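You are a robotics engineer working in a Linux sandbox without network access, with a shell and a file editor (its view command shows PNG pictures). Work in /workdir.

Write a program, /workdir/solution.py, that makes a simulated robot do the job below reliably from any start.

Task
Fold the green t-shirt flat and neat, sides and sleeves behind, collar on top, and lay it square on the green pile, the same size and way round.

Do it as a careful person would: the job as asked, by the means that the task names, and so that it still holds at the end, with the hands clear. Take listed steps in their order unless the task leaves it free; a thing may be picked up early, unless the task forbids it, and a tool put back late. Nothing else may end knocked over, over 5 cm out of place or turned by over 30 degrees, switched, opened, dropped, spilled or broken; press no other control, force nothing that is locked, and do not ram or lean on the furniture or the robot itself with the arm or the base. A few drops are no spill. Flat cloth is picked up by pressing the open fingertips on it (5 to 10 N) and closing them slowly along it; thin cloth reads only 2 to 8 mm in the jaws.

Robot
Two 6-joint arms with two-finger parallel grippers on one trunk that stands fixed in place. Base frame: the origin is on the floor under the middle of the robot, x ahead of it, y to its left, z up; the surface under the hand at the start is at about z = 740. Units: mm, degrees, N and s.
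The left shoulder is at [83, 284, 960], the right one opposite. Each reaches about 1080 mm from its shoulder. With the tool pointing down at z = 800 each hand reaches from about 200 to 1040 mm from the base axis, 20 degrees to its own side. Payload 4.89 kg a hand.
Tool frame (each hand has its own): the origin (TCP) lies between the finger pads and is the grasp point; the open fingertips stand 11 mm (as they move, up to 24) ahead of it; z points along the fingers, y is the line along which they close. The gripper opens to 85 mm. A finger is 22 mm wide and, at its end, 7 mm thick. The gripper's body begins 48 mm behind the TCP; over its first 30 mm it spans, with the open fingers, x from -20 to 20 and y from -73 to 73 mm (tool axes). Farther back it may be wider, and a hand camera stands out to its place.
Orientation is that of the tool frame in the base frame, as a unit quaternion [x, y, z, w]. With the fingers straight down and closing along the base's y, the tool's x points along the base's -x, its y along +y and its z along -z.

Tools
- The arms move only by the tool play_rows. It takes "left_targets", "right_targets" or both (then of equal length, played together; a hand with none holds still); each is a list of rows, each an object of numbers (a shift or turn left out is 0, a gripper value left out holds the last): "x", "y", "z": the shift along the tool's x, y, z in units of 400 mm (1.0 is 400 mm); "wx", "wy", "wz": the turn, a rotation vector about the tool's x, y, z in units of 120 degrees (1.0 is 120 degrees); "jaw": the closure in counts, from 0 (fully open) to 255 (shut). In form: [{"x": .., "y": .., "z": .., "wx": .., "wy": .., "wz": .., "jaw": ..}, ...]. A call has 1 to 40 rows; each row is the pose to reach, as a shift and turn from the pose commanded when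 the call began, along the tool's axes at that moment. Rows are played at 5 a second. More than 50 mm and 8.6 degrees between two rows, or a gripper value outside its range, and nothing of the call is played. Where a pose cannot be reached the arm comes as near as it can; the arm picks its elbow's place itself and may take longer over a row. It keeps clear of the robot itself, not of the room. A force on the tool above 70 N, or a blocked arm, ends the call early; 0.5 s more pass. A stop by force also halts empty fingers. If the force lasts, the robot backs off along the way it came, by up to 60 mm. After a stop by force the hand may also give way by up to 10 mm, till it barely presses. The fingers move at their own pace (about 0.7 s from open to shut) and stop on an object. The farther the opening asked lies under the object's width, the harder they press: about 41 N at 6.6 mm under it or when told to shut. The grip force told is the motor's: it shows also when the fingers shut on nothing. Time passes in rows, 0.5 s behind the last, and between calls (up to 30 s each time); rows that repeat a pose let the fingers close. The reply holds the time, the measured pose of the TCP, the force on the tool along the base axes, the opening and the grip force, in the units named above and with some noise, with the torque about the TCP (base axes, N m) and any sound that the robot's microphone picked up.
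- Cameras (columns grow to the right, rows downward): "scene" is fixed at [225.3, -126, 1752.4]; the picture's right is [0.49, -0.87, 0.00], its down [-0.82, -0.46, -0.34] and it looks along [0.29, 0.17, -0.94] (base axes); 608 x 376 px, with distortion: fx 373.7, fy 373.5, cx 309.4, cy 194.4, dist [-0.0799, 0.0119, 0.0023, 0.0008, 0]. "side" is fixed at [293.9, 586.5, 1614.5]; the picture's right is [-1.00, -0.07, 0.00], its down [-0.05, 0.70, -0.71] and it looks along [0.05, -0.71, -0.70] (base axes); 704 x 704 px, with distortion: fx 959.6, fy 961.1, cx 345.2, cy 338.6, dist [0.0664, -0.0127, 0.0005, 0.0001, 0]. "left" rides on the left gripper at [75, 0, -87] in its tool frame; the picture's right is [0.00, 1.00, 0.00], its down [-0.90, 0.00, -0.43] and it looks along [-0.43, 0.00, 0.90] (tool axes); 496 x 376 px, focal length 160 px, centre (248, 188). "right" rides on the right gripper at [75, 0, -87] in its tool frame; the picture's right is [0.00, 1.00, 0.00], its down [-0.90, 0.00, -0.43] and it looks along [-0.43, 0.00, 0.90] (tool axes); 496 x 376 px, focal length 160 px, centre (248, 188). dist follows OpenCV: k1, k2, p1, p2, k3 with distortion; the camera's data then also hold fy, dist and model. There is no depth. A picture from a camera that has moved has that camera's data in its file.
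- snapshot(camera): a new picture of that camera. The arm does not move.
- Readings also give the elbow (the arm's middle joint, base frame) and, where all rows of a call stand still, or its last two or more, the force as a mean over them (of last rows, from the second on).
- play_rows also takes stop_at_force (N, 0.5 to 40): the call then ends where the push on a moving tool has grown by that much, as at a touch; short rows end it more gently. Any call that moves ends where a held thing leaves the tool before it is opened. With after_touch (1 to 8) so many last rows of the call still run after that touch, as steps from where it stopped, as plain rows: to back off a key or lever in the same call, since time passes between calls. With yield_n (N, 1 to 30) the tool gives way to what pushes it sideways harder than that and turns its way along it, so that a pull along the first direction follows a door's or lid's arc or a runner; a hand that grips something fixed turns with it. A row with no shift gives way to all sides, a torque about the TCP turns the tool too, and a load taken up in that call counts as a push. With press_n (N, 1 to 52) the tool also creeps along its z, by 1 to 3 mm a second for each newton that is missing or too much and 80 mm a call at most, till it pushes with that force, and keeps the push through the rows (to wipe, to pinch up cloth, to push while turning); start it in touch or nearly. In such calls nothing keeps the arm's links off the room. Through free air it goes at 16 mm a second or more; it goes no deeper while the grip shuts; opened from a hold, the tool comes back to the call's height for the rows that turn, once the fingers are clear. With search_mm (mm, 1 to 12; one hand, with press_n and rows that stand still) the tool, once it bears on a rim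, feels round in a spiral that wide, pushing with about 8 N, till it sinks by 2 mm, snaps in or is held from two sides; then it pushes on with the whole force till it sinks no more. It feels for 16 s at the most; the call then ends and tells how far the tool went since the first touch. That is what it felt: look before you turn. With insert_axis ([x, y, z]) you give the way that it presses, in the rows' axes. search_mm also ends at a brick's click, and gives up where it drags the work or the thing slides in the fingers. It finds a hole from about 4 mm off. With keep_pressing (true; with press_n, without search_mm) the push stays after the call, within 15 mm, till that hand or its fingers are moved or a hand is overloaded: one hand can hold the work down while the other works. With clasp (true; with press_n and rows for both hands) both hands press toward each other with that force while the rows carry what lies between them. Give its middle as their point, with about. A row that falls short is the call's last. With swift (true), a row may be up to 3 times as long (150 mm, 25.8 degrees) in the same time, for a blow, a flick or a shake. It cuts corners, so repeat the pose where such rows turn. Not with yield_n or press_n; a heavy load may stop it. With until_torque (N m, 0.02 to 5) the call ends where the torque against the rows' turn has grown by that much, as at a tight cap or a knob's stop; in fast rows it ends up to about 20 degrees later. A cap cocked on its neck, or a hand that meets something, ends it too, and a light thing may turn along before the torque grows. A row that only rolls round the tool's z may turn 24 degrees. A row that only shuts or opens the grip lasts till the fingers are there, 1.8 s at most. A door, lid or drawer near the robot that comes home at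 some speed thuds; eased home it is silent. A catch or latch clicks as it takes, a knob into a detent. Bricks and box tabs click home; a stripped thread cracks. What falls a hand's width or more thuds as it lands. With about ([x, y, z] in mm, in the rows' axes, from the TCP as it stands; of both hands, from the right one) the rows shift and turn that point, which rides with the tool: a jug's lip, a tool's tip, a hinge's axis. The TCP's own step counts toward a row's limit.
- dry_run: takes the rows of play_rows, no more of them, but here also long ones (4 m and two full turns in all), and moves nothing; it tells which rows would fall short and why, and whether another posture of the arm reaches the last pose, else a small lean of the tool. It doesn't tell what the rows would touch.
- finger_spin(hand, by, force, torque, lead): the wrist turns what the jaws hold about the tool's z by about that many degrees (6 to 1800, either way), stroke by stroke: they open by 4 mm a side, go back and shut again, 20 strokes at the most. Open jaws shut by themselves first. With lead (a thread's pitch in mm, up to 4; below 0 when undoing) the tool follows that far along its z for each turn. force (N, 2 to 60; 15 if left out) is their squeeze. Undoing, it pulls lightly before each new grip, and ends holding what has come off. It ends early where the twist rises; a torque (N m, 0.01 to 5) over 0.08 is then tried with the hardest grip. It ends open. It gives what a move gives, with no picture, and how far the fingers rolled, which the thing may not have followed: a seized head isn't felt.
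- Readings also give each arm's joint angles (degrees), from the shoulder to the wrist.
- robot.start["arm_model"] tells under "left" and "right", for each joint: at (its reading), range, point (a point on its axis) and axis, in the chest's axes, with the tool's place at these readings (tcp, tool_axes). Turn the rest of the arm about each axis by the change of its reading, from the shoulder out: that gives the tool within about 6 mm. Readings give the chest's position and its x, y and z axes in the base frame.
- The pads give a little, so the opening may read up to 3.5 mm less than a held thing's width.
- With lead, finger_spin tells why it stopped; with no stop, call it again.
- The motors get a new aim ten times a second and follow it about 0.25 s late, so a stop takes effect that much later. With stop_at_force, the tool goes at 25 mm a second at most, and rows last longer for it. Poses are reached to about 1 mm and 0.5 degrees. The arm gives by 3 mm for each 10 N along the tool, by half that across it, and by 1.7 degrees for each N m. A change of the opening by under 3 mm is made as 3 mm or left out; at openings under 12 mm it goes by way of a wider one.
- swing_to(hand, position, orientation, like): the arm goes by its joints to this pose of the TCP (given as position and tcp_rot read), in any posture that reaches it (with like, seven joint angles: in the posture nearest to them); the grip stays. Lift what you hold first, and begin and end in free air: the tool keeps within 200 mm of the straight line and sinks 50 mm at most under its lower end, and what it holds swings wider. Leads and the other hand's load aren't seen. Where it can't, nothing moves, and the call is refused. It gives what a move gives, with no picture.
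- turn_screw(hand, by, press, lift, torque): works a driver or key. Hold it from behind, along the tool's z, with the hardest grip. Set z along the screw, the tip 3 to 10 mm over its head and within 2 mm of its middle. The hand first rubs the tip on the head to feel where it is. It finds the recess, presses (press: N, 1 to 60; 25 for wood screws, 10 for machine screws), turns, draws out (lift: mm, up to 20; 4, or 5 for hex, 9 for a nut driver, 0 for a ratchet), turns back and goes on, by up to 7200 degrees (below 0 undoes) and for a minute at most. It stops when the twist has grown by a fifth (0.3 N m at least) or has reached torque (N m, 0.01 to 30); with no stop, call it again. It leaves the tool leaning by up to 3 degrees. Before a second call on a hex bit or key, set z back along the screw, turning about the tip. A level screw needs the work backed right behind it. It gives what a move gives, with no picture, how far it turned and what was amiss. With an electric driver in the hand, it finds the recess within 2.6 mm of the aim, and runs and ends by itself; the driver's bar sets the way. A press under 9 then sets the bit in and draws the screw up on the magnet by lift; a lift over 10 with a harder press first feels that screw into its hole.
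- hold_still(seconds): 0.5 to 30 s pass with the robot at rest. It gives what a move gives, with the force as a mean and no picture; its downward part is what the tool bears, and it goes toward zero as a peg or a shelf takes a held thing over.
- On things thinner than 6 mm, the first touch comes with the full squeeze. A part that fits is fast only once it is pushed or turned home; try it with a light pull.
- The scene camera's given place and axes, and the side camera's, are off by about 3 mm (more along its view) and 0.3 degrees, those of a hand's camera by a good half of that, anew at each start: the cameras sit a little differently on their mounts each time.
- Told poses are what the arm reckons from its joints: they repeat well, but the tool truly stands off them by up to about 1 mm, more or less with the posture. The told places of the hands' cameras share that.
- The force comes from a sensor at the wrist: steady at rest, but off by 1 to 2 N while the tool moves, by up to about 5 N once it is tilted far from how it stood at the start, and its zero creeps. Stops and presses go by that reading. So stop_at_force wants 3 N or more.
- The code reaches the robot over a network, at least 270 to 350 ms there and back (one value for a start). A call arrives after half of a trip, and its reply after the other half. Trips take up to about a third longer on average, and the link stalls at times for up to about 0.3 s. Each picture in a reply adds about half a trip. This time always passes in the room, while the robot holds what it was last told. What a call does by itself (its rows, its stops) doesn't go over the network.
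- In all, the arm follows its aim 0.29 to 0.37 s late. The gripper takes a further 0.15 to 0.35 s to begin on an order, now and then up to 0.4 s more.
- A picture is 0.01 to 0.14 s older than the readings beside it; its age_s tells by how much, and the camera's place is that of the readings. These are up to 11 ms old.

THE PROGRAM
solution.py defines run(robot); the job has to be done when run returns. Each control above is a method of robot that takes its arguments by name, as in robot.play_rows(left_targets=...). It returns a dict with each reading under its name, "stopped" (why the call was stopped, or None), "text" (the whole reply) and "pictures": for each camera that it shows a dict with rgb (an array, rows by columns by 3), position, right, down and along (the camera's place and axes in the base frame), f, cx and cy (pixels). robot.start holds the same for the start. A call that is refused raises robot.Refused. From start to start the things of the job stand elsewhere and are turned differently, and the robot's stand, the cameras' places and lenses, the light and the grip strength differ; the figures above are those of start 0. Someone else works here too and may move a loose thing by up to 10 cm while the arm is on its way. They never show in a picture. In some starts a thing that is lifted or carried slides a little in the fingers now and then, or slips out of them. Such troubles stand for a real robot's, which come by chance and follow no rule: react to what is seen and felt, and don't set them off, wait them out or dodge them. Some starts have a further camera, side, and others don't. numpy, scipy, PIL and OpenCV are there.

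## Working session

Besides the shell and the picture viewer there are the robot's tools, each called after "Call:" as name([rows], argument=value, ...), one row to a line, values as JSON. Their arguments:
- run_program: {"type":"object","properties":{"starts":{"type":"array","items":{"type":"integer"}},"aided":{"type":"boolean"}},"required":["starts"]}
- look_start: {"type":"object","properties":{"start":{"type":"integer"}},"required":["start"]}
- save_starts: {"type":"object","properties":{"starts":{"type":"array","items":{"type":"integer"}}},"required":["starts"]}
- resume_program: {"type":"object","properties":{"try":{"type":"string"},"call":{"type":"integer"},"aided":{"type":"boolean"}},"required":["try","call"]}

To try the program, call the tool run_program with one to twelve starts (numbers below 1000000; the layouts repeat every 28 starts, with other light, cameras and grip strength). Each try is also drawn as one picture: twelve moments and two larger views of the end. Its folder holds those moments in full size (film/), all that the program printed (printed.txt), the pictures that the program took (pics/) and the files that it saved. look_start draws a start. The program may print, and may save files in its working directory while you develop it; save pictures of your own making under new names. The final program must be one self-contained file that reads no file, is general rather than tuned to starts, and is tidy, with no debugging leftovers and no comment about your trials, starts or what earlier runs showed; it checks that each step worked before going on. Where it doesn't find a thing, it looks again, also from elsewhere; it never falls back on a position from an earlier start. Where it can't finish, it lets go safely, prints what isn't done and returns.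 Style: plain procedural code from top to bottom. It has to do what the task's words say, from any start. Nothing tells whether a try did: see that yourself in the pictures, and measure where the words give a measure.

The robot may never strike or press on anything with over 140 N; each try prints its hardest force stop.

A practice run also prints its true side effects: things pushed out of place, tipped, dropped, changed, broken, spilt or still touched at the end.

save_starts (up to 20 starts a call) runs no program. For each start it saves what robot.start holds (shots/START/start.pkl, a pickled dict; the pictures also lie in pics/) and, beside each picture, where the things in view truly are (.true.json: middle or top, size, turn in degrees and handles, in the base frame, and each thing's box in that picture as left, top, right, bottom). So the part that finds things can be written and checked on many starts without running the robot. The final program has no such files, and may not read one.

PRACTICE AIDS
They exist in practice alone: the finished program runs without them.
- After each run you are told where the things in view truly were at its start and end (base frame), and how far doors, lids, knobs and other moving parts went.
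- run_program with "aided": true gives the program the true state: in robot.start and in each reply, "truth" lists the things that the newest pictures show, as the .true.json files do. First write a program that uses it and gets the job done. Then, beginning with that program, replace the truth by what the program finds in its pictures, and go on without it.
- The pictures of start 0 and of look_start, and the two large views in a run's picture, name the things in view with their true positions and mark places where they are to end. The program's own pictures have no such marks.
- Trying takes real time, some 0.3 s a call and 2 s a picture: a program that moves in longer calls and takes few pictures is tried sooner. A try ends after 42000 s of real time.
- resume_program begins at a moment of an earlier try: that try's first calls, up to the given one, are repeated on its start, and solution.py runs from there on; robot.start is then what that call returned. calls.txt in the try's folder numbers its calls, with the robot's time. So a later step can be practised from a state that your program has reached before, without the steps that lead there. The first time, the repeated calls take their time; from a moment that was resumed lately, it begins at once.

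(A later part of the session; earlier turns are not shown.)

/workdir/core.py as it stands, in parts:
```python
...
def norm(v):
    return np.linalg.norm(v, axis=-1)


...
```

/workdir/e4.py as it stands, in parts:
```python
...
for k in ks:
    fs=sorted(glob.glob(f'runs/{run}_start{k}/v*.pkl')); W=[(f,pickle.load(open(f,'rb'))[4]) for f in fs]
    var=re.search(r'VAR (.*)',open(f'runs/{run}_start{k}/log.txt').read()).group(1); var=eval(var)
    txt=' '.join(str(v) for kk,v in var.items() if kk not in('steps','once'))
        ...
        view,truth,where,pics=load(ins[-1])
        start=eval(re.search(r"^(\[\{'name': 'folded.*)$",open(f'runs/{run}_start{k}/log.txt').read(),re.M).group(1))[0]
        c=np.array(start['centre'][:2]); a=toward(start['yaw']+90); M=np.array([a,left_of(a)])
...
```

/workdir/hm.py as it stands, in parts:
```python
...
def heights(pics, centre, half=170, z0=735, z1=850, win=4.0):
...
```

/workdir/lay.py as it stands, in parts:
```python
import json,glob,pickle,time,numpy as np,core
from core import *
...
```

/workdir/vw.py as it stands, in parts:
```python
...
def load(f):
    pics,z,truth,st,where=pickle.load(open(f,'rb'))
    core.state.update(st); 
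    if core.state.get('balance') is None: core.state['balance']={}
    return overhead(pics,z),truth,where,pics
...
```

View /workdir/pics/poster.png

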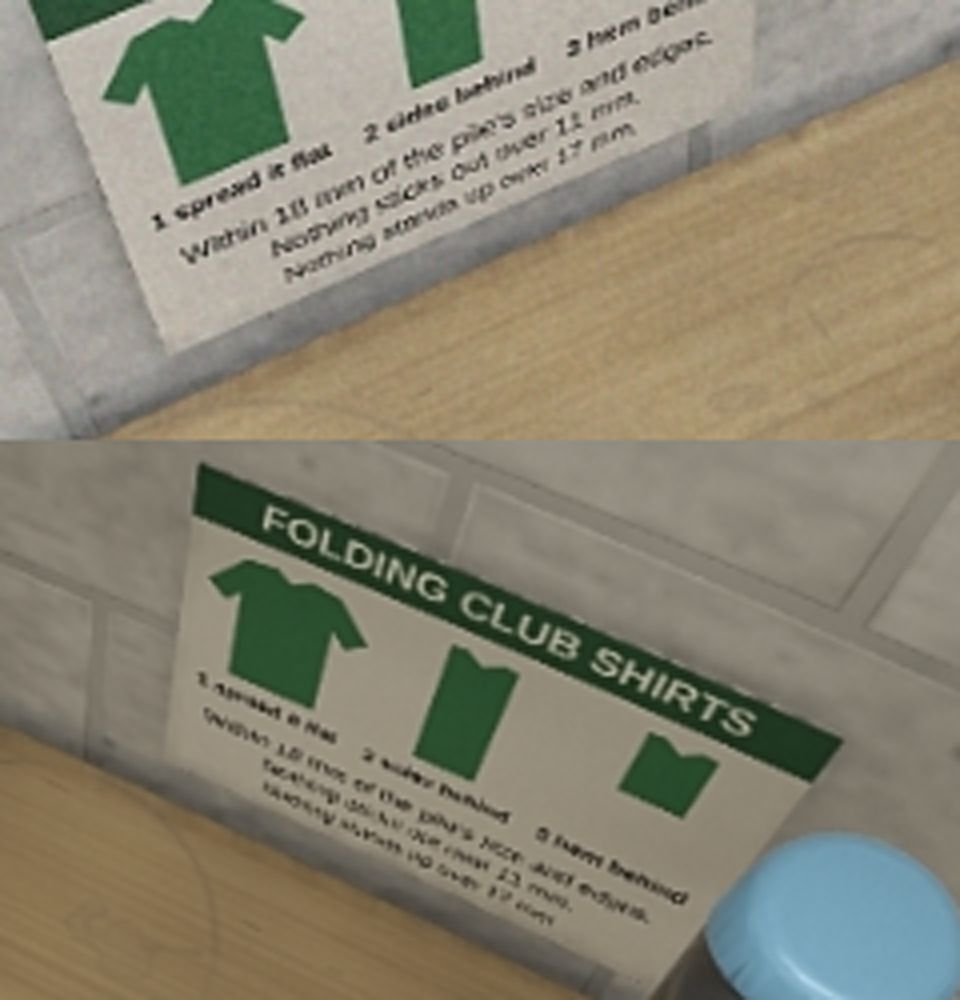

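```bash
cd /workdir; sed -n 862,896p core_007.py; sed -n 868,897p core_008.py; sed -n 906,938p core_011.py; for r in 007 008; do for d in runs/${r}_start*; do echo $d $(grep -h "^VAR" $d/log.txt); done; done
```

```text
def put_on_pile(view, body):
    """Lift the folded shirt by its collar end and lay it on the pile, face up."""
    mask, pile = shirt_in(view), state["pile"]
    points = outline(mask)
    packet = rectangle(points, body["ahead"])
    ahead, end = packet["ahead"], VAR['end']
    print('packet', packet)
    grips = {hand: corner_grip(mask, end * ahead - SIDE[hand] * left_of(ahead), 16) for hand in HANDS}
    starts, options = grips, dict(opening=55, force=9)
    if VAR['style'] == 'C':
        starts = {hand: grips[hand] + 14 * end * ahead for hand in HANDS}
        grips = {hand: grips[hand] - 11 * end * ahead for hand in HANDS}
        options['sweep'] = dict.fromkeys(HANDS, -25 * end * ahead)
    line, goal, length, top = bearing(ahead) - 90, bearing(pile["ahead"]) + 90, packet["length"], pile["top"]
    middle = packet["centre"] + end * ahead * (length / 2 - 16)
    final, back = pile["centre"] + end * pile["ahead"] * (length / 2 - 16), -end * pile["ahead"]
    keys = [(middle - 50 * end * ahead, TABLE + 130, line), (middle - 120 * end * ahead, top + length + 25, (3 * line + goal) / 4),
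            (final + back * (length + 10), top + length + 25, goal), (final + back * (length + 5), top + length - 15, goal),
            (final + back * (0.6 * length + 8), top + 0.62 * length, goal), (final + back * (0.25 * length + 8), top + 0.3 * length, goal),
            (final, top + 22, goal)]
    ways = {}
    for hand in HANDS:
        u, v = (grips[hand] - middle) @ ahead, abs((grips[hand] - middle) @ left_of(ahead))
        ways[hand] = [(at(starts[hand], TABLE + 4 + 27 * np.sin(np.radians(VAR['tilt']))), line + 90 + 90 * (1 + end))]
        ways[hand] += [(at(c + SIDE[hand] * v * toward(a) + (u * pile["ahead"] if i > 1 else u * ahead), z), a + 90 + 90 * (1 + end))
                       for i, (c, z, a) in enumerate(keys)]
    poses, _ = plan(ways, tilt=VAR['tilt'])
    done = pinch(poses, view, **options) and carry(poses, 1, 4, 45)
    state["robot"].snapshot(camera="scene")
    done = done and carry(poses, 4, step=30)
    set_down()
    return done


def run(robot):
def put_on_pile(view, body):
    """Lift the folded shirt by its fold and lay it on the pile, face up."""
    mask, pile = shirt_in(view), state["pile"]
    packet = rectangle(outline(mask), body["ahead"])
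    ahead, length, top = packet["ahead"], pile["length"] + 10, pile["top"]
    print('packet', packet)
    corners = {hand: corner_grip(mask, -ahead - SIDE[hand] * left_of(ahead), 16) for hand in HANDS}
    line, goal = bearing(ahead) - 90, bearing(pile["ahead"]) + 90
    middle = packet["centre"] + ahead * ((np.mean(list(corners.values()), 0) - packet["centre"]) @ ahead + VAR['bite'])
    final = pile["centre"] - pile["ahead"] * (length / 2 - 2 - 16 - VAR['bite'])
    start, end = middle + 150 * ahead, final + pile["ahead"] * (length - 10)
    keys = [(middle + 60 * ahead, TABLE + 130, line)]
    keys += [(start + (end - start) * t, top + length + 15, line + (goal - line) * t) for t in np.linspace(0, 1, 5)]
    keys += [(final + pile["ahead"] * u, top + z, goal) for u, z in ((length - 30, length - 25), (0.5 * length, 0.6 * length), (35, 60), (0, 20))]
    ways = {}
    for hand in HANDS:
        v = abs((corners[hand] - middle) @ left_of(ahead))
        ways[hand] = [(at(corners[hand] + VAR['bite'] * ahead, TABLE + 4), line + 90)]
        ways[hand] += [(at(c + SIDE[hand] * v * toward(a), z), a + 90) for c, z, a in keys]
    poses, _ = plan(ways)
    done = pinch(poses, view, ahead, 50, 9) and carry(poses, 1, 7, 45)
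    state["robot"].snapshot(camera="scene")
    if not (done and carry(poses, 7, step=30)):
        set_down()
        return False
    let_go()
    return True


def run(robot):
def put_on_pile(view, body):
    """Lift the folded shirt by its fold and lay it on the pile, face up."""
    mask, pile, ahead, e = shirt_in(view), state["pile"], body["ahead"], VAR['end']
    points = outline(mask)
    packet = rectangle(points, ahead)
    length, top = pile["length"] + 10, pile["top"]
    print('packet', packet)
    corners = {hand: corner_grip(mask, e * ahead - SIDE[hand] * left_of(ahead), 16) for hand in HANDS}
    if e > 0:
        v = (GRID - body["origin"]) @ left_of(ahead)
        corners = {hand: corner_grip(mask & (cv2.dilate((abs(v + SIDE[hand] * 80) < 3).astype(np.uint8), disc(16)) > 0), ahead, 16) for hand in HANDS}
    line, goal = bearing(ahead) - 90, bearing(pile["ahead"]) + 90
    middle = body["origin"] + ahead * ((np.mean(list(corners.values()), 0) - body["origin"]) @ ahead - e * VAR['bite'])
    final = pile["centre"] + e * pile["ahead"] * (length / 2 - VAR['bite'] - (5 if e < 0 else 20))
    start, end = middle - e * 150 * ahead, final - e * pile["ahead"] * (length - 10)
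    keys = [(middle - e * 60 * ahead, TABLE + 130, line), (start, top + length + 15, line), (end, top + length + 15, goal)]
    keys += [(final - e * pile["ahead"] * u, top + z, goal) for u, z in ((length - 30, length - 25), (0.5 * length, 0.6 * length), (35, 60), (0, 20))]
    ways = {}
    for hand in HANDS:
        v = abs((corners[hand] - middle) @ left_of(ahead))
        ways[hand] = [(at(corners[hand] - e * VAR['bite'] * ahead, TABLE + 4), line + 90)]
        ways[hand] += [(at(c + SIDE[hand] * v * toward(a), z), a + 90) for c, z, a in keys]
    poses, _ = plan(ways)
    done = pinch(poses, view, -e * ahead, 50, 9) and carry(poses, 1, 4, 45)
    state["robot"].snapshot(camera="scene")
    if not (done and carry(poses, 4, step=30)):
        set_down()
        return False
    let_go()
    return True


def run(robot):
runs/007_start0 VAR {'rounds': 4, 'style': 'A', 'side': 'n', 'tilt': 0, 'end': 1}
runs/007_start1 VAR {'rounds': 4, 'style': 'B', 'side': 'u', 'tilt': 0, 'end': 1}
runs/007_start10 VAR {'rounds': 4, 'style': 'B', 'side': 'n', 'tilt': 0, 'end': -1}
runs/007_start11 VAR {'rounds': 4, 'style': 'C', 'side': 'u', 'tilt': 0, 'end': -1}
runs/007_start2 VAR {'rounds': 4, 'style': 'C', 'side': 'n', 'tilt': 0, 'end': 1}
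runs/007_start3 VAR {'rounds': 4, 'style': 'A', 'side': 'u', 'tilt': 15, 'end': 1}
runs/007_start4 VAR {'rounds': 4, 'style': 'B', 'side': 'n', 'tilt': 15, 'end': 1}
runs/007_start5 VAR {'rounds': 4, 'style': 'C', 'side': 'u', 'tilt': 15, 'end': 1}
runs/007_start6 VAR {'rounds': 4, 'style': 'A', 'side': 'n', 'tilt': 30, 'end': 1}
runs/007_start7 VAR {'rounds': 4, 'style': 'B', 'side': 'u', 'tilt': 30, 'end': 1}
runs/007_start8 VAR {'rounds': 4, 'style': 'C', 'side': 'n', 'tilt': 30, 'end': 1}
runs/007_start9 VAR {'rounds': 4, 'style': 'A', 'side': 'u', 'tilt': 0, 'end': -1}
runs/008_start12 VAR {'rounds': 6, 'skew': 0, 'sway': 0, 'wipe': 0, 'deep': 9, 'lays': 1, 'bite': 11}
runs/008_start13 VAR {'rounds': 6, 'skew': 15, 'sway': 0, 'wipe': 1, 'deep': 9, 'lays': 1, 'bite': 11}
runs/008_start14 VAR {'rounds': 6, 'skew': 0, 'sway': 100, 'wipe': 0, 'deep': 9, 'lays': 1, 'bite': 6}
runs/008_start15 VAR {'rounds': 6, 'skew': 0, 'sway': 0, 'wipe': 1, 'deep': 9, 'lays': 2, 'bite': 6}
runs/008_start16 VAR {'rounds': 6, 'skew': 15, 'sway': 0, 'wipe': 0, 'deep': 9, 'lays': 2, 'bite': 11}
runs/008_start17 VAR {'rounds': 6, 'skew': 0, 'sway': 100, 'wipe': 1, 'deep': 9, 'lays': 1, 'bite': 11}
runs/008_start18 VAR {'rounds': 6, 'skew': 0, 'sway': 0, 'wipe': 0, 'deep': 3, 'lays': 1, 'bite': 6}
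runs/008_start19 VAR {'rounds': 6, 'skew': 15, 'sway': 0, 'wipe': 1, 'deep': 3, 'lays': 1, 'bite': 6}
runs/008_start20 VAR {'rounds': 6, 'skew': 0, 'sway': 100, 'wipe': 0, 'deep': 3, 'lays': 1, 'bite': 11}
runs/008_start21 VAR {'rounds': 6, 'skew': 0, 'sway': 0, 'wipe': 1, 'deep': 3, 'lays': 2, 'bite': 11}
runs/008_start22 VAR {'rounds': 6, 'skew': 15, 'sway': 0, 'wipe': 0, 'deep': 3, 'lays': 2, 'bite': 6}
runs/008_start23 VAR {'rounds': 6, 'skew': 0, 'sway': 100, 'wipe': 1, 'deep': 3, 'lays': 1, 'bite': 6}
```

```bash
cd /workdir; grep -n -A14 "plan room" runs/012_start47/log.txt | tail -40 | cut -c1-260; echo; tail -32 runs/012_start62/log.txt | cut -c1-260
```

```text
74:    plan room 60 
75-      left [(42, 0, -70), (83, 0, -71), (125, 0, -73), (130, 0, -75), (130, 0, -77), (108, 0, -78), (56, 0, -79)] 
76-      right [(42, 0, 71), (63, 0, 71), (80, 0, 72), (87, 0, 73), (84, 0, 74), (72, 0, 74), (56, 0, 74)]
77-#61 [3299s] fold_sides/fold_side/fold/pinch/travel t=148.9 l [307.4, 174.9, 820.7] F[-0.7, -0.3, 0.0] o45.6 r [389.4, -167.8, 821.1] F[0.1, 0.0, 0.3] o46.0 gap 264
78-#63 [3347s] fold_sides/fold_side/fold/pinch t=152.9 l [308.2, 174.3, 766.5] F[-0.5, 0.6, -0.1] o45.6 r [390.1, -168.2, 766.0] F[0.2, 0.1, 0.0] o46.0 gap 264
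79-#64 [3486s] fold_sides/fold_side/fold/pinch t=155.7 l [328.6, 174.0, 766.6] F[-0.3, 0.0, 1.0] o2.0 r [411.5, -168.4, 766.8] F[-0.9, 0.5, 4.5] o3.6 gap 265
80-#65 [3662s] fold_sides/fold_side/fold/carry/carry t=159.3 l [601.6, 169.4, 776.8] F[-0.8, 0.0, 0.0] o2.0 r [506.4, -169.5, 778.9] F[-0.2, 0.4, 0.6] o3.6 gap 263
81-#66 [3734s] fold_sides/fold_side/fold/set_down/let_go t=161.2 l [601.4, 169.3, 777.0] F[-0.4, 0.1, -0.6] o32.0 r [506.3, -169.4, 778.9] F[-0.4, 0.4, 0.4] o32.4 gap 263
82-#67 [3794s] fold_sides/find_shirt/survey/travel t=165.8 l [558.3, 271.7, 1008.5] F[-0.2, 0.1, -0.6] o32.0 r [560.6, -187.6, 1007.3] F[0.0, 0.7, -0.4] o32.4 gap 263
83-    view v15 after call 69 fold_sides/find_shirt/survey truth [[533.0, -172.0, 756.0], [517.0, -161.0, 754.0], [595.0, 175.0, 767.0], [497.0, 193.0, 758.0]] neck [564.0, 279.0, 742.0] open 0.49 top 777.0
84-    beyond [ 3.02  4.52  4.07  2.66  0.71 -1.27 -1.8  -2.26] [-0.1   2.28  4.66  5.32  4.81  4.2   6.14  6.46]
85:    plan room 23 
86-      left [(42, 0, -145), (60, 0, -147), (45, 0, -152), (21, 0, -160), (9, 0, -165), (9, 0, -165), (9, 0, -165)] 
87-      right [(42, 11, -19), (130, 13, -21), (130, 13, -29), (130, 21, -38), (130, 29, -45), (130, 29, -50), (62, 29, -51)]
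88-#70 [3814s] fold_hem/fold/pinch/travel t=174.1 l [606.6, -194.0, 821.0] F[-0.6, 0.2, -0.6] o46.0 r [467.7, -197.5, 823.0] F[0.4, 0.5, -0.3] o45.6 gap 32
89-#72 [3858s] fold_hem/fold/pinch t=178.1 l [607.3, -194.2, 767.1] F[-0.5, 0.4, 2.9] o46.4 r [467.9, -197.6, 767.2] F[0.5, 0.8, 0.0] o45.6 gap 32
90-#73 [3952s] fold_hem/fold/pinch t=180.9 l [608.6, -174.2, 766.7] F[-0.5, -2.2, 6.9] o2.0 r [469.9, -177.2, 768.1] F[0.4, -1.8, 7.3] o2.8 gap 31
91-#74 [4217s] fold_hem/fold/carry/carry t=186.0 l [635.0, 249.7, 792.2] F[-0.7, 0.3, -0.3] o2.0 r [495.2, 261.6, 795.7] F[1.6, 0.9, -0.1] o2.8 gap 42
92-#75 [4312s] fold_hem/fold/set_down/let_go t=187.8 l [635.0, 249.8, 792.5] F[-0.6, 0.2, -0.2] o32.0 r [495.1, 261.4, 795.6] F[1.4, 1.5, 0.0] o31.6 gap 43
93-#76 [4415s] fold_hem/find_shirt/survey/travel t=193.4 l [555.7, 359.6, 943.2] F[0.1, 0.0, -1.0] o32.0 r [557.6, -37.1, 941.3] F[0.1, 0.5, 0.2] o31.6 gap 199
94-    view v16 after call 78 fold_hem/find_shirt/survey truth [[571.0, 268.0, 749.0], [544.0, 259.0, 756.0], [594.0, 171.0, 759.0], [495.0, 187.0, 754.0]] neck [565.0, 271.0, 742.0] open 0.25 top 775.0
95-#79 [4429s] follow_pile/measure_pile/look_at_pile/travel t=197.8 l [470.6, 469.8, 1079.3] F[-0.8, 0.0, -0.8] o32.0 r [502.6, -203.8, 1040.0] F[-0.1, 0.4, -0.2] o31.6 gap 383
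96-#81 [4438s] follow_pile/measure_pile/look_at_pile/travel t=200.4 l [470.7, 469.6, 1080.2] F[-0.5, 0.1, -0.6] o32.0 r [503.8, -375.1, 1039.5] F[-0.2, 0.7, -0.3] o31.6 gap 375
97-    view v17 after call 82 follow_pile/measure_pile truth [[571.0, 268.0, 749.0], [544.0, 259.0, 756.0], [594.0, 171.0, 759.0], [495.0, 187.0, 754.0]] neck [565.0, 271.0, 742.0] open 0.25 top 775.0
98-    view v18 after call 82 follow_pile/measure_pile truth [[571.0, 268.0, 749.0], [544.0, 259.0, 756.0], [594.0, 171.0, 759.0], [495.0, 187.0, 754.0]] neck [565.0, 271.0, 742.0] open 0.25 top 775.0
99:    plan room 18 
100-      left [(10, 0, -164), (9, 0, -165), (9, 0, -165), (0, 0, -25), (18, 0, -24), (62, 0, -18), (93, 0, -13), (69, 6, -12)] 
101-      right [(39, 23, -47), (121, 21, -50), (105, 21, -54), (130, 0, 121), (130, 0, 121), (103, 7, 133), (64, 13, 146), (35, 13, 152)]
102-#83 [4461s] carry_to_pile/pinch/travel t=207.5 l [617.8, 50.9, 823.0] F[-0.5, 0.3, -0.3] o50.0 r [474.0, 62.3, 825.3] F[0.6, 0.6, -0.1] o49.6 gap 44
103-#85 [4535s] carry_to_pile/pinch t=211.5 l [618.7, 50.8, 770.2] F[-0.6, 0.6, 3.5] o50.0 r [473.0, 61.1, 771.6] F[1.7, 0.6, 3.6] o50.0 gap 47
104-#86 [4750s] carry_to_pile/pinch t=214.3 l [621.1, 72.7, 772.1] F[-1.6, -3.0, 9.4] o7.2 r [475.6, 83.9, 773.6] F[1.6, -2.3, 10.9] o7.2 gap 43
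105-#87 [5058s] carry_to_pile/carry/carry t=220.6 l [523.6, -269.0, 1058.8] F[0.3, -0.4, -1.2] o6.0 r [568.9, -404.4, 1060.0] F[-0.2, 1.5, -0.2] o6.0 gap 34
106-    hang ([[519.0, -272.0, 810.0], [558.0, -418.0, 818.0], [531.0, -348.0, 881.0], [564.0, -360.0, 868.0]], [[612.0, -453.0, 854.0], [536.0, -245.0, 928.0], [466.0, -260.0, 833.0], [541.0, -446.0, 844.0]], [571.0, -345.0, 812.0])
107-#89 [5213s] carry_to_pile/carry/carry t=224.7 l [319.9, -336.6, 828.4] F[0.0, -0.5, 0.6] o6.0 r [361.6, -477.3, 828.7] F[0.9, 1.3, 0.3] o6.0 gap 30
108-#90 [5272s] carry_to_pile/set_down/let_go t=226.3 l [319.9, -336.5, 828.1] F[-0.7, 0.0, -0.3] o32.0 r [361.4, -477.1, 828.8] F[0.6, 0.7, -0.1] o32.0 gap 30
109-#91 [5322s] inspect_pile/look_at_pile/travel t=230.3 l [470.4, 469.8, 1079.8] F[-0.2, 0.0, -1.1] o32.0 r [503.3, -204.4, 1038.4] F[0.0, -0.3, -0.5] o32.0 gap 383
110-#93 [5328s] inspect_pile/look_at_pile/travel t=232.9 l [470.8, 469.7, 1079.9] F[-0.4, -0.3, -0.7] o32.0 r [503.0, -374.7, 1039.3] F[0.3, -0.1, -0.2] o32.0 gap 375
111-    view v19 after call 94 inspect_pile truth [[490.0, -272.0, 783.0], [538.0, -447.0, 790.0], [476.0, -368.0, 786.0], [497.0, -382.0, 793.0]] neck [542.0, -347.0, 783.0] open 0.29 top 821.0
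112-    inspect [-123.79 -136.03] [124.15 113.67] [230.45 208.92] True (array([  8.63, -10.83], dtype=float32), 0.9985638321494908)
113-#95 [5338s] travel t=235.7 l [469.4, 470.6, 1079.9] F[-0.2, 0.0, -1.0] o32.0 r [470.7, -470.2, 1080.1] F[0.4, 0.4, 0.0] o32.0 gap 353

      right [(0, 15, 60), (11, 13, 59), (4, 6, 58), (5, 0, 56), (33, 0, 55), (55, 0, 55), (56, 0, 55)]
#82 [4161s] fold_sides/fold_side/fold/pinch/travel t=205.5 l [1008.3, 313.1, 823.6] F[-0.7, -0.4, 1.8] o45.5 r [947.6, -74.8, 822.0] F[-0.6, -0.2, 0.0] o45.5 gap 337
#84 [4223s] fold_sides/fold_side/fold/pinch t=209.5 l [1019.7, 312.5, 768.6] F[-0.2, -0.3, 2.5] o45.5 r [958.3, -72.5, 769.5] F[-0.8, 0.3, 0.0] o45.5 gap 334
#85 [4330s] fold_sides/fold_side/fold/pinch t=212.3 l [1001.7, 303.1, 769.8] F[1.0, 0.7, 6.7] o4.1 r [939.5, -65.4, 767.0] F[1.6, -1.2, 6.0] o2.2 gap 318
#86 [4460s] fold_sides/fold_side/fold/carry/carry t=215.4 l [791.3, 307.5, 778.3] F[0.3, 0.0, 0.9] o4.1 r [816.7, -52.6, 778.1] F[0.3, 0.1, 0.4] o2.2 gap 273
#87 [4512s] fold_sides/fold_side/fold/set_down/let_go t=217.0 l [791.1, 307.4, 778.3] F[-0.3, 0.3, 0.1] o31.8 r [816.8, -52.7, 778.1] F[0.2, -0.2, 0.3] o32.6 gap 273
#88 [4557s] fold_sides/find_shirt/survey/travel t=221.4 l [802.8, 382.8, 1007.8] F[-0.3, -0.1, 0.1] o31.8 r [803.3, -78.3, 1007.4] F[-0.4, 0.1, -0.6] o32.6 gap 263
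    view v21 after call 90 fold_sides/find_shirt/survey truth [[788.0, -52.0, 754.0], [627.0, -59.0, 759.0], [607.0, 241.0, 741.0], [777.0, 325.0, 760.0]] neck [818.0, 397.0, 742.0] open 0.67 top 772.0
    beyond [-10.91  -8.09  -4.75  -3.24   0.3    0.47   3.36   4.28] [ 84.97  73.4   77.62  79.56  81.44 130.1  128.38 100.53]
    plan room 60 
      left [(42, 0, 88), (75, 0, 88), (100, 0, 88), (111, 0, 88), (105, 0, 88), (84, 0, 88), (56, 0, 88)] 
      right [(42, 0, 66), (67, 0, 66), (86, 0, 67), (94, 0, 68), (90, 0, 69), (76, 0, 69), (56, 0, 70)]
#91 [4579s] fold_sides/fold_side/fold/pinch/travel t=228.0 l [614.1, 282.0, 820.8] F[-0.4, 0.3, -0.1] o45.9 r [622.0, -51.3, 821.4] F[-0.4, -0.2, -0.6] o45.5 gap 188
#93 [4619s] fold_sides/fold_side/fold/pinch t=232.0 l [614.2, 283.0, 766.2] F[0.0, 0.0, 0.3] o45.9 r [621.4, -51.5, 765.9] F[-0.1, 0.0, -0.2] o45.5 gap 190
#94 [4739s] fold_sides/fold_side/fold/pinch t=234.8 l [634.6, 281.4, 766.3] F[-2.0, 0.6, 6.7] o3.3 r [643.1, -52.5, 766.1] F[-2.4, 0.2, 7.9] o3.0 gap 189
#95 [4833s] fold_sides/fold_side/fold/carry/carry t=237.4 l [791.0, 276.3, 779.9] F[-0.2, 0.1, 0.7] o3.3 r [755.3, -57.0, 778.5] F[0.1, 0.0, -0.2] o3.0 gap 190
#96 [4888s] fold_sides/fold_side/fold/set_down/let_go t=239.0 l [790.7, 276.4, 779.8] F[-0.1, 0.5, 0.3] o31.8 r [755.2, -56.8, 778.5] F[0.0, 0.2, -0.2] o32.9 gap 190
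#97 [4944s] fold_sides/find_shirt/survey/travel t=243.7 l [804.7, 381.3, 1008.5] F[-0.1, 0.2, 0.1] o31.8 r [806.7, -77.4, 1007.8] F[-0.6, -0.1, -0.2] o32.9 gap 262
    view v22 after call 99 fold_sides/find_shirt/survey truth [[786.0, -52.0, 754.0], [766.0, -65.0, 764.0], [778.0, 239.0, 768.0], [786.0, 321.0, 764.0]] neck [817.0, 397.0, 742.0] open 0.53 top 778.0
    beyond [6.18 6.87 7.81 8.24 9.65 9.47 8.04 7.94] [-2.05  4.07  8.66 10.31 12.64 12.81 14.88 16.9 ]
    plan room 25 
      left [(9, 8, 18), (11, 6, 16), (27, 6, 11), (16, 0, 4), (38, 0, -2), (58, 0, -8), (70, 0, -10)] 
      right [(35, 27, -25), (127, 29, -25), (130, 29, -31), (90, 21, -37), (45, 29, -42), (20, 39, -46), (12, 49, -47)]
#100 [4964s] fold_hem/fold/pinch/travel t=250.7 l [849.7, -83.4, 822.8] F[-0.7, 0.1, 0.3] o45.9 r [693.4, -79.1, 822.7] F[-0.1, 1.3, 0.1] o45.5 gap 35
#102 [4996s] fold_hem/fold/pinch t=254.6 l [850.0, -84.1, 768.0] F[-0.6, 0.4, 1.5] o46.2 r [693.0, -79.1, 768.9] F[-0.1, 1.6, 0.8] o45.5 gap 35
#103 [5074s] fold_hem/fold/pinch t=257.4 l [851.3, -64.2, 769.7] F[-0.2, -1.7, 6.1] o3.0 r [697.8, -58.4, 767.5] F[-1.3, 0.6, 5.9] o3.0 gap 32
#104 [5214s] fold_hem/fold/carry/carry t=262.4 l [892.2, 363.7, 791.8] F[0.0, 0.2, 0.7] o2.2 r [730.5, 372.2, 792.4] F[-1.2, 1.2, -0.1] o3.0 gap 70
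#105 [5267s] fold_hem/fold/set_down/let_go t=264.3 l [892.1, 363.5, 791.7] F[0.0, 0.4, 0.5] o32.6 r [730.6, 372.1, 792.0] F[-1.5, 1.5, 0.1] o31.4 gap 70
#106 [5322s] fold_hem/find_shirt/survey/travel t=267.7 l [805.8, 473.2, 941.9] F[0.0, 0.1, 0.2] o32.6 r [784.3, 82.6, 942.6] F[0.1, 0.5, -0.1] o31.4 gap 192
    view v23 after call 108 fold_hem/find_shirt/survey truth [[833.0, 379.0, 744.0], [808.0, 404.0, 743.0], [783.0, 238.0, 765.0], [786.0, 318.0, 761.0]] neck [818.0, 391.0, 742.0] open 0.27 top 782.0
#109 [5335s] travel t=272.3 l [470.1, 470.1, 1079.5] F[0.0, 0.3, -0.3] o32.6 r [470.6, -469.9, 1080.1] F[-0.3, 0.3, -0.2] o31.4 gap 353
Not done: once.
```

```bash
cd /workdir; cat h1.py; cat hm.py; ls runs/012_start47/pics | tail -12; ls runs/012_start47/film; cat mont.py crop.py
```

```text
import sys,glob
from vw import *
from hm import heights
out=[]
for f in sys.argv[2:]:
    view,truth,where,pics=load('runs/'+f+'.pkl'); t=[x for x in truth if x['name']=='green t-shirt'][0]
    c=np.array(t['centre'][:2]); base=781 if t['centre'][2]>775 else 740
    H,C,im,P=heights(pics,c,170,base-45 if base>760 else 735,base+70)
    col=cv2.applyColorMap(np.clip((H-base)*5,0,255).astype(np.uint8),cv2.COLORMAP_JET)
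    a=cv2.resize(np.clip(im*1.4,0,255).astype(np.uint8)[...,::-1],None,fx=2,fy=2,interpolation=cv2.INTER_CUBIC); b=cv2.resize(col,None,fx=2,fy=2)
    m=norm(P-c)<100
    cv2.putText(a,f+' top %d'%(t['top_z']-base),(3,12),0,.4,(0,255,255),1); cv2.putText(b,'med %d max %d'%(np.median(H[m])-base,np.percentile(H[m],99)-base),(3,12),0,.4,(255,255,255),1)
    out.append(np.vstack([a,b]))
cv2.imwrite('pics/%s.png'%sys.argv[1],np.hstack(out))
import sys, pickle, cv2, numpy as np, core
from core import *
def heights(pics, centre, half=170, z0=735, z1=850, win=4.0):
    g=np.arange(half,-half-1,-2.0); P=np.stack(np.meshgrid(g,g,indexing='ij'),-1)+centre
    pp=[]
    for p in pics:
        a=np.log(p['rgb'].astype(np.float32).sum(-1)+10); a=cv2.GaussianBlur(a,(0,0),.6)-cv2.GaussianBlur(a,(0,0),3); a/=np.sqrt(cv2.GaussianBlur(a*a,(0,0),4))+1e-3
        pp.append(dict(p,rgb=a))
    zs=np.arange(z0,z1,1.0); C=[]
    for z in zs:
        S=[sample(p,np.dstack([P,np.full(P.shape[:2],z)]).astype(np.float32)) for p in pp]
        c=0;n=0
        for i in range(len(S)):
            for j in range(i):
                w=S[i][1]&S[j][1]; c=c+S[i][0]*S[j][0]*w; n=n+w
        C.append(cv2.GaussianBlur((c/np.maximum(n,1)).astype(np.float32),(0,0),win))
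    C=gaussian_filter1d(np.array(C),1.5,axis=0); H=cv2.medianBlur(zs[C.argmax(0)].astype(np.float32),5)
    im=0;n=0
    for p in pics:
        s,w=sample(p,np.dstack([P,H]).astype(np.float32)); im=im+s*w[...,None]; n=n+w
    return H,C.max(0),im/np.maximum(n,1)[...,None],P
if __name__=='__main__':
    out=[]
    for k in (0,1,2,3):
        a=pickle.load(open(f'runs/007_start{k}/v04.pkl','rb')); 
        b=pickle.load(open(f'runs/007_start{k}/v06.pkl','rb'))
        print([ (p['name'],np.round(p['position'])) for p in a[0]+b[0]])
106_right.json
106_right.png
108_right.json
108_right.png
110_left.json
110_left.png
115_scene.json
115_scene.png
119_right.json
119_right.png
122_right.json
122_right.png
00_0s.png
01_19s.png
02_33s.png
03_55s.png
04_72s.png
05_90s.png
06_107s.png
07_126s.png
08_153s.png
09_186s.png
10_212s.png
11_236s.png
import sys, cv2, numpy as np, glob
out=sys.argv[1]; cols=int(sys.argv[2]); w=int(sys.argv[3]); fs=[f for a in sys.argv[4:] for f in sorted(glob.glob(a))]
ims=[]
for f in fs:
    im=cv2.imread(f); im=cv2.resize(im,(w,int(w*im.shape[0]/im.shape[1])),interpolation=cv2.INTER_AREA if w<im.shape[1] else cv2.INTER_CUBIC)
    cv2.putText(im,f.replace('runs/','').replace('start','s').replace('pics/','').replace('.png','').replace('.jpg',''),(3,14),0,.45,(0,255,255),1); ims.append(im)
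rows=[]
for i in range(0,len(ims),cols):
    g=ims[i:i+cols]; h=max(x.shape[0] for x in g)
    g=[np.pad(x,((0,h-x.shape[0]),(0,0),(0,0))) for x in g]+[np.zeros((h,w,3),np.uint8)]*(cols-len(g)); rows.append(np.hstack(g))
cv2.imwrite('pics/'+out+'.png',np.vstack(rows))
import sys, cv2, numpy as np, glob
# crop.py OUT COLS SIZE globs: crop round the red marks
out=sys.argv[1]; cols=int(sys.argv[2]); S=int(sys.argv[3]); sc=float(sys.argv[4]); fs=[f for a in sys.argv[5:] for f in sorted(glob.glob(a))]
ims=[]
for f in fs:
    im=cv2.imread(f); m=(im[...,2]==255)&(im[...,0]==0)&(im[...,1]==0); r,c=np.nonzero(m)
    r0,c0=((r.min()+r.max())//2,(c.min()+c.max())//2) if len(r) else (im.shape[0]//2,im.shape[1]//2)
    im=np.pad(im,((S,S),(S,S),(0,0)))[r0+S-S//2:r0+S+S//2,c0+S-S//2:c0+S+S//2]
    im=cv2.resize(im,None,fx=sc,fy=sc,interpolation=cv2.INTER_CUBIC)
    cv2.putText(im,f.replace('runs/','').replace('start','s').replace('.png',''),(3,14),0,.45,(0,255,255),1); ims.append(im)
ims+=[np.zeros_like(ims[0])]*(-len(ims)%cols)
cv2.imwrite('pics/'+out+'.png',np.vstack([np.hstack(ims[i:i+cols]) for i in range(0,len(ims),cols)]))
```

```bash
cd /workdir; cat > e5.py <<'P'
# stereo heights of the final state in the true pile frame
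import glob,pickle,sys,re,numpy as np
from vw import *
from hm import heights
run=sys.argv[1]; out=[]
for k in sys.argv[2:]:
    fs=sorted(glob.glob(f'runs/{run}_start{k}/v*.pkl')); W=[(f,pickle.load(open(f,'rb'))[4]) for f in fs]
    ins=[f for f,w in W if 'inspect' in w]
    if not ins: continue
    view,truth,where,pics=load(ins[-1])
    start=eval(re.search(r"^(\[\{'name': 'folded.*)$",open(f'runs/{run}_start{k}/log.txt').read(),re.M).group(1))[0]
    c=np.array(start['centre'][:2]); ang=start['yaw']+90; t=[x for x in truth if x['name']=='green t-shirt'][0]
    H,C,im,P=heights(pics,c,160,760,840,3.0)
    col=cv2.applyColorMap(np.clip((H-781)*5,0,255).astype(np.uint8),cv2.COLORMAP_JET)
    M=cv2.getRotationMatrix2D((80,80),-ang,2); M[:,2]+=80
    a=cv2.warpAffine(np.clip(im*1.4,0,255).astype(np.uint8)[...,::-1],M,(320,320),flags=cv2.INTER_CUBIC); b=cv2.warpAffine(col,M,(320,320))
    m=norm(P-c)<95
    cv2.putText(a,f'{k} top %d'%(t['top_z']-781),(3,12),0,.45,(0,255,255),1); cv2.putText(b,'med %d p97 %d'%(np.median(H[m])-781,np.percentile(H[m],97)-781),(3,12),0,.45,(255,255,255),1)
    out.append(np.vstack([a,b]))
while len(out)%5: out.append(out[0]*0)
cv2.imwrite('pics/e5.png',np.vstack([np.hstack(out[i:i+5]) for i in range(0,len(out),5)]))
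P
python3 e5.py 012 36 39 41 42 43 44 47 48 51 59
python3 - <<'P'
import cv2,glob,json,numpy as np
ims=[]
for k in (36,39,41,42,43,44,47,48,51,59):
    f=sorted(glob.glob(f'runs/012_start{k}/pics/*_scene.png'))[-1]; im=cv2.imread(f); j=json.load(open(f[:-3]+'json'))
    import re
    L=open(f'runs/012_start{k}/log.txt').read(); h=eval(re.search(r'hang (.*)',L).group(1)); p=np.array(h[2])+[0,0,100]
    d=p-np.array(j['position']); x,y,z=[d@np.array(j[a]) for a in ('right','down','along')]; c,r=int(j['cx']+j['f']*x/z),int(j['cy']+j['f']*y/z)
    im=np.pad(im,((100,100),(100,100),(0,0)))[r:r+200,c:c+200]; ims.append(cv2.resize(im,(320,320),interpolation=cv2.INTER_CUBIC))
cv2.imwrite('pics/a.png',np.vstack([np.hstack(ims[:5]),np.hstack(ims[5:])]))
P
```

```text
Traceback (most recent call last):
  File "/workdir/e5.py", line 13, in <module>
    H,C,im,P=heights(pics,c,160,760,840,3.0)
             ~~~~~~~^^^^^^^^^^^^^^^^^^^^^^^^
  File "/workdir/hm.py", line 16, in heights
    C.append(cv2.GaussianBlur((c/np.maximum(n,1)).astype(np.float32),(0,0),win))
             ~~~~~~~~~~~~~~~~^^^^^^^^^^^^^^^^^^^^^^^^^^^^^^^^^^^^^^^^^^^^^^^^^^
cv2.error: OpenCV(4.12.0) :-1: error: (-5:Bad argument) in function 'GaussianBlur'
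> Overload resolution failed:
>  - src is not a numpy array, neither a scalar
>  - Expected Ptr<cv::UMat> for argument 'src'

Traceback (most recent call last):
  File "<stdin>", line 8, in <module>
cv2.error: OpenCV(4.12.0) /io/opencv/modules/imgproc/src/resize.cpp:4208: error: (-215:Assertion failed) !ssize.empty() in function 'resize'
```

View /workdir/pics/e5.png

```text
The path /workdir/pics/e5.png does not exist. Please provide a valid path.
```

View /workdir/pics/a.png

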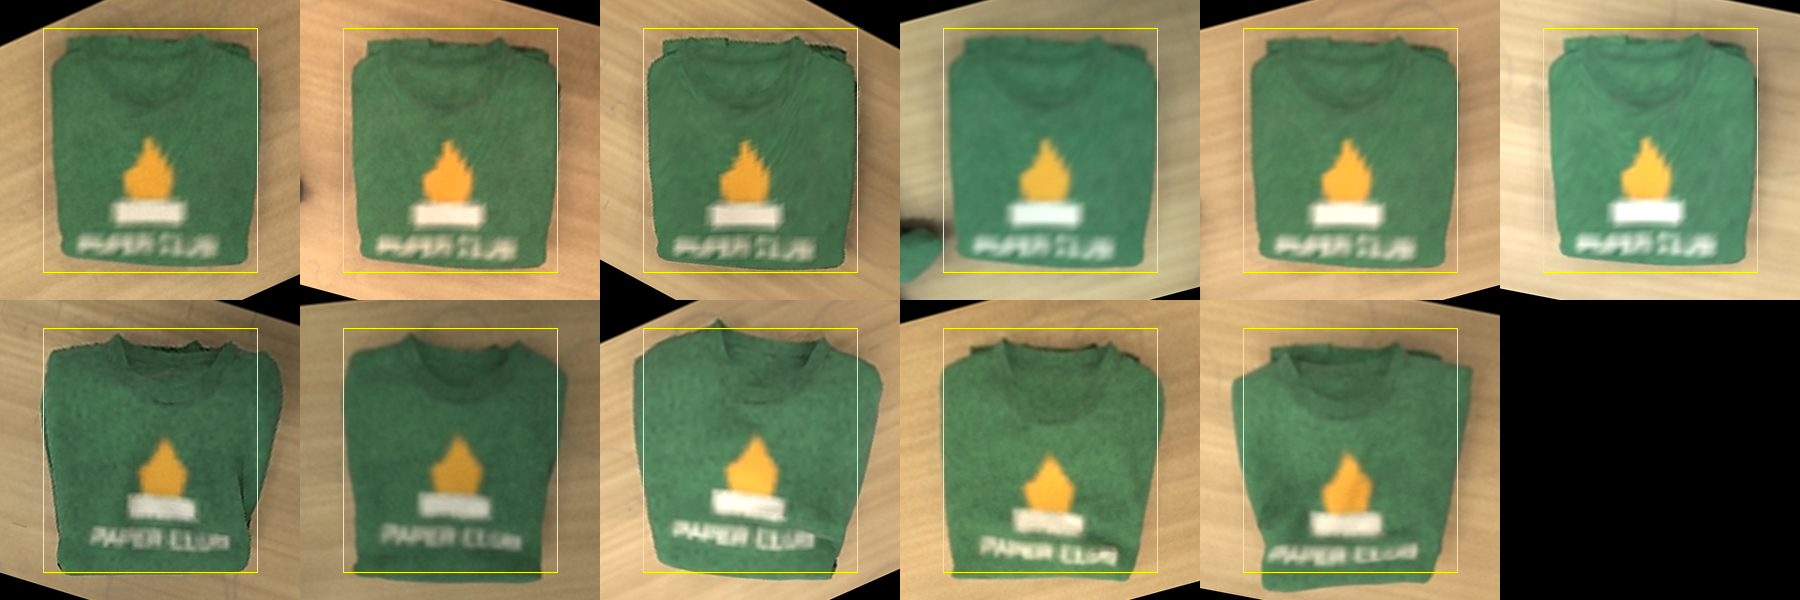

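```bash
cd /workdir; cat runs/012_start47/pics/115_scene.json | head -c 700; echo; python3 - <<'P'
s=open('e5.py').read()
s=s.replace("    start=eval","    pics=[dict(json.load(open(f[:-3]+'json')),rgb=cv2.imread(f)[:230,:,::-1].copy()) for f in sorted(glob.glob(f'runs/{run}_start{k}/pics/*_right.png'))[-2:]]\n    start=eval").replace("import glob,","import json,glob,")
open('e5.py','w').write(s)
P
python3 e5.py 012 36 39 41 42 43 44 47 48 51 59
python3 - <<'P'
import cv2,glob,json,numpy as np,re
ims=[]
for k in (36,39,41,42,43,44,47,48,51,59):
    f=sorted(glob.glob(f'runs/012_start{k}/pics/*_scene.png'))[-1]; im=cv2.imread(f); j=json.load(open(f[:-3]+'json'))
    L=open(f'runs/012_start{k}/log.txt').read(); h=eval(re.search(r'hang (.*)',L).group(1)); p=np.array(h[2])+[0,0,100]
    d=p-np.array(j['position']); x,y,z=[d@np.array(j[a]) for a in ('right','down','along')]; c,r=int(j['cx']+j['f']*x/z),int(j['cy']+j['f']*y/z)
    print(k,c,r,im.shape)
    im=np.pad(im,((300,300),(300,300),(0,0)))[r+200:r+400,c+200:c+400]; ims.append(cv2.resize(im,(320,320),interpolation=cv2.INTER_CUBIC))
cv2.imwrite('pics/a.png',np.vstack([np.hstack(ims[:5]),np.hstack(ims[5:])]))
P
```

```text
{"position": [170.0, -94.2, 1683.2], "right": [0.1417, -0.9899, 0.0], "down": [-0.9196, -0.1316, -0.37], "along": [0.3663, 0.0524, -0.929], "f": 470.0, "cx": 309.4, "cy": 194.4, "fy": 469.7, "dist": [-0.0799, 0.0119, 0.0023, 0.0008, 0], "model": "radial", "age_s": 0.1}
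36 485 165 (376, 608, 3)
39 247 20 (376, 608, 3)
41 199 505 (376, 608, 3)
42 546 -29 (376, 608, 3)
43 510 130 (376, 608, 3)
44 429 150 (376, 608, 3)
47 478 166 (376, 608, 3)
48 523 153 (376, 608, 3)
51 503 64 (376, 608, 3)
59 421 3 (376, 608, 3)
```

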